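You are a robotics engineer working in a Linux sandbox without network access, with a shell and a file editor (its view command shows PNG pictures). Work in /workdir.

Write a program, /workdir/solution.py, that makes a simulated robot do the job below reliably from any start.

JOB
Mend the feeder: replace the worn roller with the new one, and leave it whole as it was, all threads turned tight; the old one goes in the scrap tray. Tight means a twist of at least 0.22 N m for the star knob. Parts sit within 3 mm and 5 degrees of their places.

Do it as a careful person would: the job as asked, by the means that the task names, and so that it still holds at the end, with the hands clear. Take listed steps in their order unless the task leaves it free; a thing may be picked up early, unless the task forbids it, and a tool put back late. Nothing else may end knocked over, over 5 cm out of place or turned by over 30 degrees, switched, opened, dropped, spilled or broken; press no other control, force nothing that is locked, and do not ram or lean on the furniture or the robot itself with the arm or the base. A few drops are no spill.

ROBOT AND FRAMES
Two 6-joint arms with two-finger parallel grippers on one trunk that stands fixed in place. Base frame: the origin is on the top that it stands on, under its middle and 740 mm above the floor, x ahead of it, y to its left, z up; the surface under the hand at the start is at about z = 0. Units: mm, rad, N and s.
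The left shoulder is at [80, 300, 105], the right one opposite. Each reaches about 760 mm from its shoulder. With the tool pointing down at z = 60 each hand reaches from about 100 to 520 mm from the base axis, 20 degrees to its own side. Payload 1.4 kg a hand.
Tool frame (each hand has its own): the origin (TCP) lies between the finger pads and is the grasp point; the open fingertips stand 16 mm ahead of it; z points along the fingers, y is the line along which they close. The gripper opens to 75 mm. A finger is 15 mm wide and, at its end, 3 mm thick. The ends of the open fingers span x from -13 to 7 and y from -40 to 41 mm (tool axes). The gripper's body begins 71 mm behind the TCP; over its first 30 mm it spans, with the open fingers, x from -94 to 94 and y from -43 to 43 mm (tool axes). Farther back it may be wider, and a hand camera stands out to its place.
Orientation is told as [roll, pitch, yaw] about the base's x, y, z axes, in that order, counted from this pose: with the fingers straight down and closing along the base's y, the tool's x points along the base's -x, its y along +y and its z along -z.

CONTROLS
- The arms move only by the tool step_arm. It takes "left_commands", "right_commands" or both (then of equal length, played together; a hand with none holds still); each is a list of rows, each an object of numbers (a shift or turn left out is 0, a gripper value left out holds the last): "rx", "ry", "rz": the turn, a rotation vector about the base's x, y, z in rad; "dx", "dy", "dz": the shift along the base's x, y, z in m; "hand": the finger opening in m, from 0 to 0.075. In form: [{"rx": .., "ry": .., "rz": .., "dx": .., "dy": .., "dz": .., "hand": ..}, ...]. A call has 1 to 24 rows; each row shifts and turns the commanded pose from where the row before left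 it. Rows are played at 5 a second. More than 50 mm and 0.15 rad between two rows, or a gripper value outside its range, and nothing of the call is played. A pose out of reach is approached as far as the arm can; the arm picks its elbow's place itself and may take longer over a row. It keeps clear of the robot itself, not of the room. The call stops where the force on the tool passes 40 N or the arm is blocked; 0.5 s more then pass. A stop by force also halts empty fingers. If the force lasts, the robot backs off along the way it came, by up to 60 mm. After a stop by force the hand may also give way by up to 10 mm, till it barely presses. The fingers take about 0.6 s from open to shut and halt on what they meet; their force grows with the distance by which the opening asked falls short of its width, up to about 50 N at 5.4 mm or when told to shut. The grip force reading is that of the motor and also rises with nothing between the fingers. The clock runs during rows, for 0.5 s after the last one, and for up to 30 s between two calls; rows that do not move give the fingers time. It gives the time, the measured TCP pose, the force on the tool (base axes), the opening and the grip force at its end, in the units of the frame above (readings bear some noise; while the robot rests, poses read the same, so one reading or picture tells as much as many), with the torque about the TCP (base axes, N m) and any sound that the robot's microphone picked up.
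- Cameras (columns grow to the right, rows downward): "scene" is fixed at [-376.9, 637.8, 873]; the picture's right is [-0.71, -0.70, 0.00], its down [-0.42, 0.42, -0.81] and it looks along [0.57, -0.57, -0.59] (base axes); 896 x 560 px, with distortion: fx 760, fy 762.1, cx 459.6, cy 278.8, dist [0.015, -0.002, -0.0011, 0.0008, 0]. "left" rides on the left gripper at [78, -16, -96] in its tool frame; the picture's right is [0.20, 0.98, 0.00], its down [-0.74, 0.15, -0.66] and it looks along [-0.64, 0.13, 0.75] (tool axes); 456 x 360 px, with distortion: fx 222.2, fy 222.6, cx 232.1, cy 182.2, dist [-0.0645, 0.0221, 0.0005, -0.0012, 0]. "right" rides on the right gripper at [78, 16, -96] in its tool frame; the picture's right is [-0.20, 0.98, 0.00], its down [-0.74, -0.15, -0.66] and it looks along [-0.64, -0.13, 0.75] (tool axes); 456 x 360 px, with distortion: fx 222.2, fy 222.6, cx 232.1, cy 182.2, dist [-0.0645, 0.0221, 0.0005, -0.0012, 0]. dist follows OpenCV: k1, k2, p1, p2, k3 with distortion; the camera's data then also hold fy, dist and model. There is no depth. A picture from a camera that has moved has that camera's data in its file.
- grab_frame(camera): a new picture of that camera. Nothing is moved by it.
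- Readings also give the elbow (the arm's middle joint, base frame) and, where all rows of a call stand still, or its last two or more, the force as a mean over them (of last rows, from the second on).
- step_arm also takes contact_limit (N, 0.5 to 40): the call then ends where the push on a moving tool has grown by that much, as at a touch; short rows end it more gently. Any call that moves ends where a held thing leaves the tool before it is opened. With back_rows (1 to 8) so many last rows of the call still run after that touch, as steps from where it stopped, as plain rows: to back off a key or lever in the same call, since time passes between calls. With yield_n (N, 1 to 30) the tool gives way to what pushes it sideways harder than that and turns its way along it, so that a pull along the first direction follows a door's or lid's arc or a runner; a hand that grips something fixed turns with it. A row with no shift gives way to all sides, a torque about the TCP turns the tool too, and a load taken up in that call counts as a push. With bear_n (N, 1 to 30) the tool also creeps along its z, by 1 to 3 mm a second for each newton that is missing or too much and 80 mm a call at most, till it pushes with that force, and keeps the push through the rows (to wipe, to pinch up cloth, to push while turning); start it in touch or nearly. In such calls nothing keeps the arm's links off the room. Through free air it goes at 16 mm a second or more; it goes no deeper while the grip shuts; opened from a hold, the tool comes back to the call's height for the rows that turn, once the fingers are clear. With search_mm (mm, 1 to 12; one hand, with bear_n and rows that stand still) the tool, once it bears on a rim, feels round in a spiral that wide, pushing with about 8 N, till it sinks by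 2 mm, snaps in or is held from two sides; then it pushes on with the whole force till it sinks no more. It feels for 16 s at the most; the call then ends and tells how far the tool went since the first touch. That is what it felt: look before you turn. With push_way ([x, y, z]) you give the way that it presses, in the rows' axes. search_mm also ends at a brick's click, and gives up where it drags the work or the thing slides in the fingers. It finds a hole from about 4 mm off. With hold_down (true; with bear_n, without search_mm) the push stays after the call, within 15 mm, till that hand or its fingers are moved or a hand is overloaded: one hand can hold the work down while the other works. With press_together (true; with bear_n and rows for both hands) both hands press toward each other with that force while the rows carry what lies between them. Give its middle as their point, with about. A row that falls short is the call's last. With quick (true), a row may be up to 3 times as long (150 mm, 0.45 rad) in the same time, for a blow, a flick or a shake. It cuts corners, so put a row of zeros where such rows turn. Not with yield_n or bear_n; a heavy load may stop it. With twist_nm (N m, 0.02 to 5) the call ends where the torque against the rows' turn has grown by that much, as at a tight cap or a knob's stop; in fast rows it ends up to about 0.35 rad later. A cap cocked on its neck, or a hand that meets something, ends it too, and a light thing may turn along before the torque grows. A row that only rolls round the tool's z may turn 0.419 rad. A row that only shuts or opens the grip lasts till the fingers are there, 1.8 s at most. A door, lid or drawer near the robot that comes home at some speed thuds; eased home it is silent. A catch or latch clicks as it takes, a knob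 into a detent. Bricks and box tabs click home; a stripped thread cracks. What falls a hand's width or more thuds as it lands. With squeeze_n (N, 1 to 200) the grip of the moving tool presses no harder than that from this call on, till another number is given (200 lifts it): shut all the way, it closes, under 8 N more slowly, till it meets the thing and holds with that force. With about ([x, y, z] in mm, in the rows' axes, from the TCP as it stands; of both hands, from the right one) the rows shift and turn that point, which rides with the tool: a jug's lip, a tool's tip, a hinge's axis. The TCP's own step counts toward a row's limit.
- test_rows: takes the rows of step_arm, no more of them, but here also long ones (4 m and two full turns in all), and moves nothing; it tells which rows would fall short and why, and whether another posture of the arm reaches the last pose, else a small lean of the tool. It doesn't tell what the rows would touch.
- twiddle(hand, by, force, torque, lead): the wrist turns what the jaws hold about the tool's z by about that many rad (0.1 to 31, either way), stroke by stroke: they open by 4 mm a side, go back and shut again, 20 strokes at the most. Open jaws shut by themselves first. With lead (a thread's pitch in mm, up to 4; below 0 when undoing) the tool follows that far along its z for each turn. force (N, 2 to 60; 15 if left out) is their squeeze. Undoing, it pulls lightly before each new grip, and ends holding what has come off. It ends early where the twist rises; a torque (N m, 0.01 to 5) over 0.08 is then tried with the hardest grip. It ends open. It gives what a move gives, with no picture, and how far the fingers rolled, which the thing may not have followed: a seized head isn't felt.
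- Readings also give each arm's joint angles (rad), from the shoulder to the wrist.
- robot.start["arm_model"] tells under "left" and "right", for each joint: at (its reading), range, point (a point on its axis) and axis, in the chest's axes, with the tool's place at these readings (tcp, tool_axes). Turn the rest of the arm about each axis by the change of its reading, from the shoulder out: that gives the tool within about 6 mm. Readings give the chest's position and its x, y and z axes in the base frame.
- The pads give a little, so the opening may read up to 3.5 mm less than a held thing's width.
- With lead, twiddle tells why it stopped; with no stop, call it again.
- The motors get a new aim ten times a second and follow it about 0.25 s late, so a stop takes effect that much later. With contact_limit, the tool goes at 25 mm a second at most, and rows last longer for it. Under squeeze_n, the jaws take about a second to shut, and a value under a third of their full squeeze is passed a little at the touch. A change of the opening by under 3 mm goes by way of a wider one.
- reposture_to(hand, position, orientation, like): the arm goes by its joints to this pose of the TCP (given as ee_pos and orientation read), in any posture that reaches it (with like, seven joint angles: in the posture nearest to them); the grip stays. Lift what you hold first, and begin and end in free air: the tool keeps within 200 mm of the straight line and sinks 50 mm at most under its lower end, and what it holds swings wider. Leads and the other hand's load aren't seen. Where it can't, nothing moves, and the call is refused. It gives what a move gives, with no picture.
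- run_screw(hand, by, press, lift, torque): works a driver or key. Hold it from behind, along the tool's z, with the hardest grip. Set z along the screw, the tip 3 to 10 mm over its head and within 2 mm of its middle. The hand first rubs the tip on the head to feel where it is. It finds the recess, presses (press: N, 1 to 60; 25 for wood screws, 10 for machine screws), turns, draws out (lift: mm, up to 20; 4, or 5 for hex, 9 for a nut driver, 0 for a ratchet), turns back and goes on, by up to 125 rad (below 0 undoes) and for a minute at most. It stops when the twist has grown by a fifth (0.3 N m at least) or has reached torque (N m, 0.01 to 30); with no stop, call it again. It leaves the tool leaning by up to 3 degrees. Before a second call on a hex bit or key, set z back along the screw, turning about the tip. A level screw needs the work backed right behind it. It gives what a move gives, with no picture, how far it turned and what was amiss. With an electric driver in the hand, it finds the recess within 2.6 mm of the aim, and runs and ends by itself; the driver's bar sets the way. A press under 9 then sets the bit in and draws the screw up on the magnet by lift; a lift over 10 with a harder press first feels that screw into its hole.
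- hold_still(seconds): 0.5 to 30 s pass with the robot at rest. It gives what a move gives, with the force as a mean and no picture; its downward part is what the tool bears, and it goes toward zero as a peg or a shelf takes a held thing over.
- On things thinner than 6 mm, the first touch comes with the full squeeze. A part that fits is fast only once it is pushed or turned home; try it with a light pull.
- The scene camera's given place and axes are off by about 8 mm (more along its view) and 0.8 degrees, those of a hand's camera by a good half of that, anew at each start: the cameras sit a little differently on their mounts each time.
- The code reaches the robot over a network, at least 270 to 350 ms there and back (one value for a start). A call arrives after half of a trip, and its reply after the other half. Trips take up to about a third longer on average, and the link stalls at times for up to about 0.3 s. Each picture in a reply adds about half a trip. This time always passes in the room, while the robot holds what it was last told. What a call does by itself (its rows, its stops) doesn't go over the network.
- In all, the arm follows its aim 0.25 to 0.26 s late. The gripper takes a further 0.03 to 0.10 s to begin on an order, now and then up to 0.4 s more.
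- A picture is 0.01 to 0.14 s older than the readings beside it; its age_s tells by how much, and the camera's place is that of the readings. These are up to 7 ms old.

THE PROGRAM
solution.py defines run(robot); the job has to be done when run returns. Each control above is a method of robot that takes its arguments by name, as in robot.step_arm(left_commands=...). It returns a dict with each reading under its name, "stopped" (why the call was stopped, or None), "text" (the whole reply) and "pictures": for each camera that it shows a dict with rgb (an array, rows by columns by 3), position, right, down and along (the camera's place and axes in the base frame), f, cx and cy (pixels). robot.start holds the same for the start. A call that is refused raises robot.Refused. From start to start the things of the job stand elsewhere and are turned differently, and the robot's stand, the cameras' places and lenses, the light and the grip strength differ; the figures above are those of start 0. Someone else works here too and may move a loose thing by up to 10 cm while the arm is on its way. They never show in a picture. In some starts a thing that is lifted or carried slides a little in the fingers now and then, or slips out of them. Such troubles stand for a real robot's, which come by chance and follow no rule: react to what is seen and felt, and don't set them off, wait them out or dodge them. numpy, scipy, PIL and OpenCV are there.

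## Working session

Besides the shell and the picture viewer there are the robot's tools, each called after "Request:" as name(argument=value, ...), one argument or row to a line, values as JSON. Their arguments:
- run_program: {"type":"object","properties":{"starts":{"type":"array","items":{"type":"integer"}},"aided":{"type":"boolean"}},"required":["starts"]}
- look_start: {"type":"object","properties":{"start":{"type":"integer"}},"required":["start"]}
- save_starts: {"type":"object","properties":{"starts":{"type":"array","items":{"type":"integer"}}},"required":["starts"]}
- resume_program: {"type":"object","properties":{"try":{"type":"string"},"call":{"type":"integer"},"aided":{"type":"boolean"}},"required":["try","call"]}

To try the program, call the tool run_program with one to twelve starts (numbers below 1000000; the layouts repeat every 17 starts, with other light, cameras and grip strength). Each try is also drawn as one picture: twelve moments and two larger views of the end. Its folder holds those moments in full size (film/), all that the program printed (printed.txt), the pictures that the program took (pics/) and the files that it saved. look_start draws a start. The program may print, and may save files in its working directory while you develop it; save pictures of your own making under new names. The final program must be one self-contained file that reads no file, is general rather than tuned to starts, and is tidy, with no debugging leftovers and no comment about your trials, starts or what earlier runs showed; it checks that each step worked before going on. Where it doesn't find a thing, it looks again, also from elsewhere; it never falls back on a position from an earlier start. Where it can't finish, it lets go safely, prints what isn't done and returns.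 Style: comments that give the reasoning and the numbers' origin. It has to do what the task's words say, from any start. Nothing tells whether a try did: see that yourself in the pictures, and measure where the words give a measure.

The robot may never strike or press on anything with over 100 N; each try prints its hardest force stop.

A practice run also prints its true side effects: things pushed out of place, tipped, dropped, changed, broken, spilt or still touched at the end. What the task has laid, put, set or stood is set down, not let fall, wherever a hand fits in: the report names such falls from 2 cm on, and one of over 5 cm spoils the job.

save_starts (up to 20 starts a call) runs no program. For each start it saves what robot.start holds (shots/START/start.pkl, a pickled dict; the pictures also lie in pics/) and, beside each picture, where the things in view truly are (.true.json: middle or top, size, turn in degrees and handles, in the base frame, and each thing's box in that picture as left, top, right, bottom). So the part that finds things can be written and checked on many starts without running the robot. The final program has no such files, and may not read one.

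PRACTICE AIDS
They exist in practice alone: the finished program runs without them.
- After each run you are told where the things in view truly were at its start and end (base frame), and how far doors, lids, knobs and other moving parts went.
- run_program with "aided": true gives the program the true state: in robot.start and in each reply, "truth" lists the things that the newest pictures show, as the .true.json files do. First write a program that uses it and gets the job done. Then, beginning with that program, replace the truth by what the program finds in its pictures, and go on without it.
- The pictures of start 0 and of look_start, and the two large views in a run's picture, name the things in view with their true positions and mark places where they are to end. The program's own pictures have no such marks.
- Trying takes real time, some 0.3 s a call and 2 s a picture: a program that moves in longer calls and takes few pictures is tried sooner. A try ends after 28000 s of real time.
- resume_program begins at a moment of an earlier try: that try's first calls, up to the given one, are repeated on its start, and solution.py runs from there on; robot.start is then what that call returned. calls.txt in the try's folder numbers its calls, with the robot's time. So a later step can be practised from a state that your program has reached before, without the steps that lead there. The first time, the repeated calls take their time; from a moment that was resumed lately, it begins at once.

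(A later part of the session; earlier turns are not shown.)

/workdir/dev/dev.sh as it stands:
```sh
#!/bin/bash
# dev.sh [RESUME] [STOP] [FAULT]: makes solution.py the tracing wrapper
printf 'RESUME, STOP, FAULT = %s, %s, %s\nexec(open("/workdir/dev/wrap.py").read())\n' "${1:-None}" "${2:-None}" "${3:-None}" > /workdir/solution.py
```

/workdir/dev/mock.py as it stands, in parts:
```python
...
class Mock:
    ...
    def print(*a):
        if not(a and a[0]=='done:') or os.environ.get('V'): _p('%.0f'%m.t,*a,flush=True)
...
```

View /workdir/runs/049_start224/film.png

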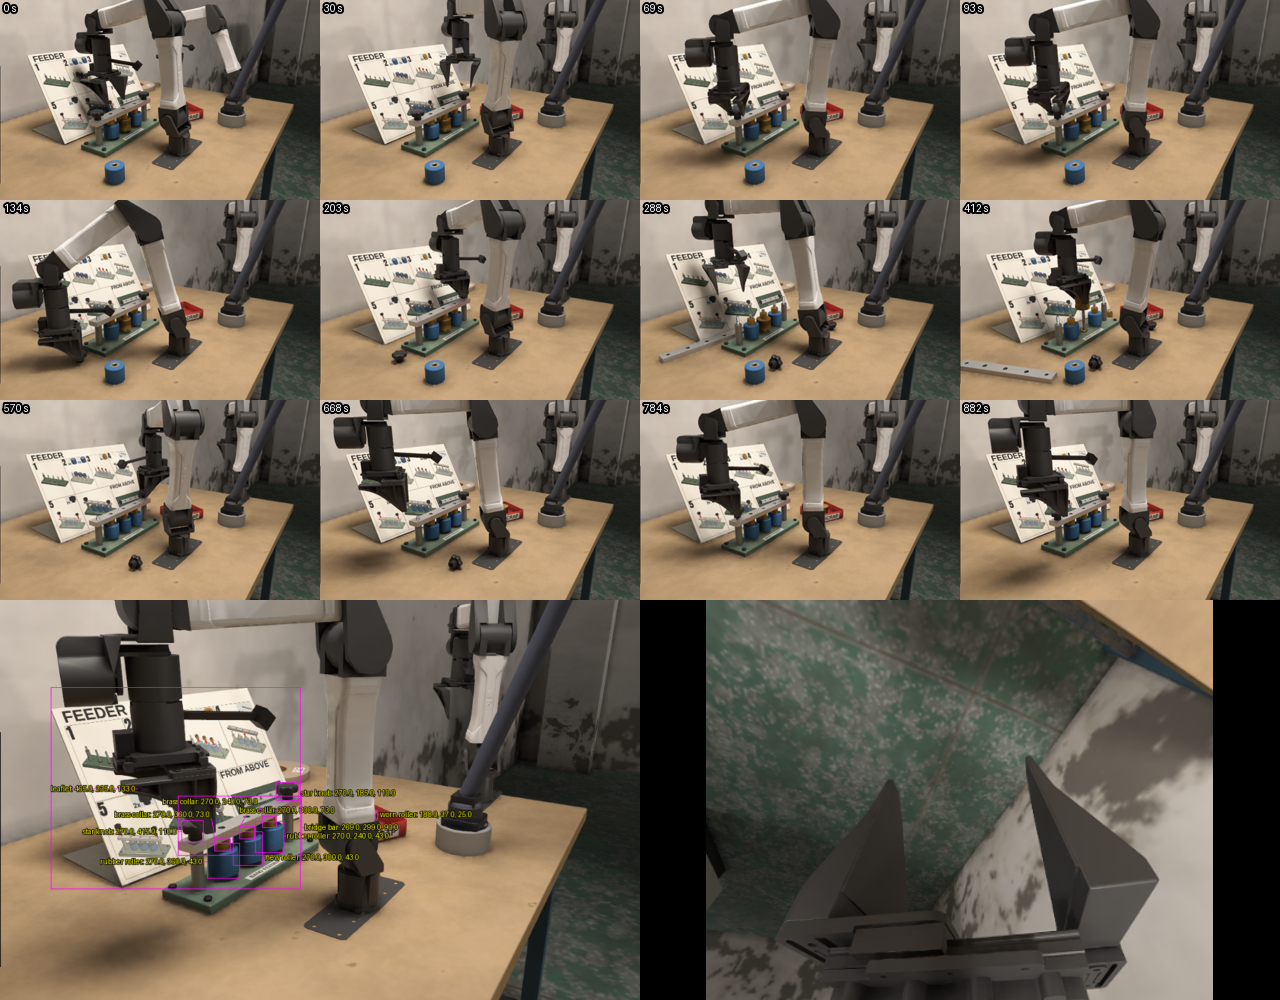

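```bash
cd /workdir; python3 - <<'EOF'
import cv2,glob,numpy as np
fs=sorted(glob.glob('runs/049_start224/film/*.png')); ims=[cv2.imread(f,0).astype(np.float32) for f in fs]
H,W=ims[0].shape; k=W/320
x0,x1,y0,y1=[int(v*k) for v in (28,58,44,75)]
t=ims[0][y0:y1,x0:x1]
for f,im in zip(fs,ims):
    r=cv2.matchTemplate(im[y0-15:y1+15,x0-15:x1+15],t,cv2.TM_CCOEFF_NORMED); _,s,_,p=cv2.minMaxLoc(r)
    print(f.split('/')[-1],round(s,2),p[0]-15,p[1]-15)
EOF
grep -n "STATE" runs/048_start132/trace.txt; grep -n -A6 "INJECTED drop of right knob" runs/048_start132/trace.txt; sed -n 270,280p runs/048_start132/calls.txt; tail -12 runs/048_start132/trace.txt | head -3; ls runs/048_start132/*.pkl
```

```text
00_0s.png 1.0 0 0
01_30s.png 0.99 0 0
02_69s.png 0.43 0 0
03_93s.png 0.46 0 0
04_134s.png -0.04 6 15
05_203s.png 0.98 0 0
06_288s.png 0.74 -3 -1
07_412s.png 0.96 -3 -1
08_570s.png 0.95 -3 -1
09_668s.png 0.1 -3 -1
10_784s.png 0.5 -3 -1
11_882s.png 0.61 -3 -1
10:32 #16   STATE 0 call 16
25:136 #47   STATE 1 call 47
39:249 #81   STATE 2 call 81
51:276 #98   STATE 3 call 98
63:303 #114   STATE 4 call 114
76:337 #133   STATE 5 call 133
106:401 #171   STATE 6 call 171
136:466 #210   STATE 7 call 210
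167:576 #262   STATE 8 call 262
176:595 #273 INJECTED drop of right knob at [338.4, 59.7, 151.3]
177-598 #275 the right knob slipped out of the fingers
178-603 #279      look left fixed 0.92/503 moved [ 0.2  1.2 -0.9] [-0.1  0.   0.1]
179-603 #279    locate right knob _ 0.10 -> True  2.4s
180-609 #281      look left fixed 0.93/425 moved [ 0.3 -0.9 -0.1] [-0.1 -0.   0. ]
181-613 #283      look left fixed 0.88/279 moved [ 0.4 -0.1 -1. ] [-0.  -0.1  0.2]
182-613 #283    locate right knob _ 0.28 -> True  5.7s
270 589.5 s step_arm
271 589.9 s grab_frame
272 593.5 s step_arm
273 594.8 s step_arm
274 596.0 s step_arm
275 597.5 s step_arm
276 598.6 s step_arm
277 600.0 s step_arm
278 602.9 s step_arm
279 603.2 s grab_frame
280 608.8 s step_arm
626 #284    plan right knob _ _ -> None  
626 #284    plan right knob _ _ -> None  
626 #284    plan_awkward right knob -> None  
runs/048_start132/first.pkl
runs/048_start132/log.pkl
runs/048_start132/state_114.pkl
runs/048_start132/state_133.pkl
runs/048_start132/state_16.pkl
runs/048_start132/state_171.pkl
runs/048_start132/state_210.pkl
runs/048_start132/state_262.pkl
runs/048_start132/state_47.pkl
runs/048_start132/state_81.pkl
runs/048_start132/state_98.pkl
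```

```bash
cd /workdir; bash dev/dev.sh "'/workdir/runs/048_start132/state_262.pkl'" 9 "{'lost':('right knob',(338.,60.,125.),0.0)}"; cat solution.py
```

```text
RESUME, STOP, FAULT = '/workdir/runs/048_start132/state_262.pkl', 9, {'lost':('right knob',(338.,60.,125.),0.0)}
exec(open("/workdir/dev/wrap.py").read())
```

Request:
resume_program(
  try="048_start132",
  call=277,
  aided=true,
)

```text
start 132: the program ran to its end; ended at 787 s after 68 calls; force stops 0; side effects: none; picture: runs/050_start132/film.png
truly, at the start (base frame, mm): rubber roller middle [370.0, 210.0, 43.0], turned -90.0 degrees; brass collar middle [370.0, 210.0, 73.0], turned -90.0 degrees; new roller middle [215.0, 49.0, 21.0], turned 145.0 degrees; brass collar middle [370.0, 150.0, 73.0], turned -90.0 degrees; rubber roller middle [370.0, 90.0, 43.0], turned -90.0 degrees; bridge bar middle [370.0, 150.0, 90.0], turned -90.0 degrees; star knob middle [370.0, 265.0, 110.0], turned -90.0 degrees; star knob middle [370.0, 35.0, 110.0], turned -90.0 degrees; worn roller middle [370.0, 150.0, 43.0], turned -90.0 degrees; scrap tray top [223.0, -136.0, 4.0], turned -71.0 degrees; leaflet middle [594.0, 168.0, 133.0], turned -86.0 degrees; scrap tray middle [223.0, -136.0, 18.0], turned -71.0 degrees; edge band roll middle [700.0, -350.0, 11.0], turned -65.0 degrees
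truly, at the end (base frame, mm): rubber roller middle [370.0, 210.0, 43.0], turned -90.0 degrees; new roller middle [370.0, 150.0, 43.0], turned 116.0 degrees; brass collar middle [370.0, 150.0, 73.0], turned -60.0 degrees; rubber roller middle [370.0, 90.0, 43.0], turned -90.0 degrees; brass collar middle [370.0, 90.0, 73.0], turned -90.0 degrees; bridge bar middle [370.0, 151.0, 90.0], turned -90.0 degrees; star knob middle [376.0, 359.0, 13.0], turned 15.0 degrees; star knob middle [370.0, 35.0, 110.0], turned 17.0 degrees; worn roller middle [224.0, -136.0, 25.0], turned -15.0 degrees; scrap tray top [223.0, -136.0, 4.0], turned -71.0 degrees; scrap tray middle [223.0, -136.0, 18.0], turned -71.0 degrees
778 #66 done: put on the right knob
787 #68 END real 308 cpu 17
```

```bash
cd /workdir; cp dev/solution_049.py solution.py; cmp solution.py runs/049_start224/solution.py && echo restored; ls runs | tail -2
```

```text
restored
049_start235
050_start132
```

```bash
cd /workdir; grep -v "look " runs/050_start132/trace.txt | head -30; cmp solution.py dev/solution_049.py && python3 -c "import solution; print(solution.run)"; grep -n "^import\|^from" solution.py; grep -c "print(" solution.py; grep -h -v "^done" runs/049_start*/printed.txt
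```

```text
600 #0   FAULTS {}
600 #0   STATE 8 call 0
603 #2    locate right knob _ 0.10 -> True  3.0s
614 #6    locate right knob _ 0.28 -> True  4.6s
614 #6    inspect right knob -> True  5.3s
614 #6    search right knob -> None  8.6s
614 #6    winder right knob -> W(left,0.17,90)  
614 #6    plan right knob _ _ _ -> None  
614 #6    plan right knob _ _ -> None  
614 #6    plan right knob _ _ -> None  
614 #6    plan_awkward right knob -> None  
614 #6    plan_awkward right knob [ 0.3 -0.3  0.5 -0.5  0.8] -> (left,<[-8.7, -5.0, 26.4] y30 t39>)  
625 #8    track left right knob -> True  
636 #15    take left right knob <[-8.7, -5.0, 26.4] y30 t39> -> None  1.9s
642 #16    carry left _ -> (_,<[270.0, 60.0, 0.0] y-75 t0>)  
652 #23    track left right knob -> True  
652 #23    put left <[270.0, 60.0, 0.0] y-75 t0> -> None  
652 #23    plan right knob _ _ _ -> (left,<[-0.8, 1.5, 23.9] y-60 t10>)  
657 #25    track left right knob -> True  
665 #31    take left right knob <[-0.8, 1.5, 23.9] y-60 t10> -> None  
671 #32    carry left _ -> (_,<[368.4, 37.0, 97.0] y45 t0>)  
680 #42    line_up left <[368.4, 37.0, 97.0] y45 t0> -> None  
689 #46    pulls_off -> False  
689 #46    start_thread W(left,0.17,90) -> None  
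771 #60    STOP stopped in row 12 (left hand): the torque grew by the amount asked; the commanded pose is now the measured one
776 #63    wring 0.45 -> True  
778 #66    sight_knob W(left,0.17,90) -> 96.56  
778 #66 done: put on the right knob
787 #68 END real 308 cpu 17
<function run at 0x7f8f67a72020>
6:from functools import partial
7:from itertools import chain, combinations, product
9:import numpy as np
10:import cv2
11:from scipy.spatial import ConvexHull
12:from scipy.spatial.distance import cdist
13:from scipy.spatial.transform import Rotation
5
the bar slipped out of the fingers
the left knob was not where it had been
the right knob was not where it had been
```

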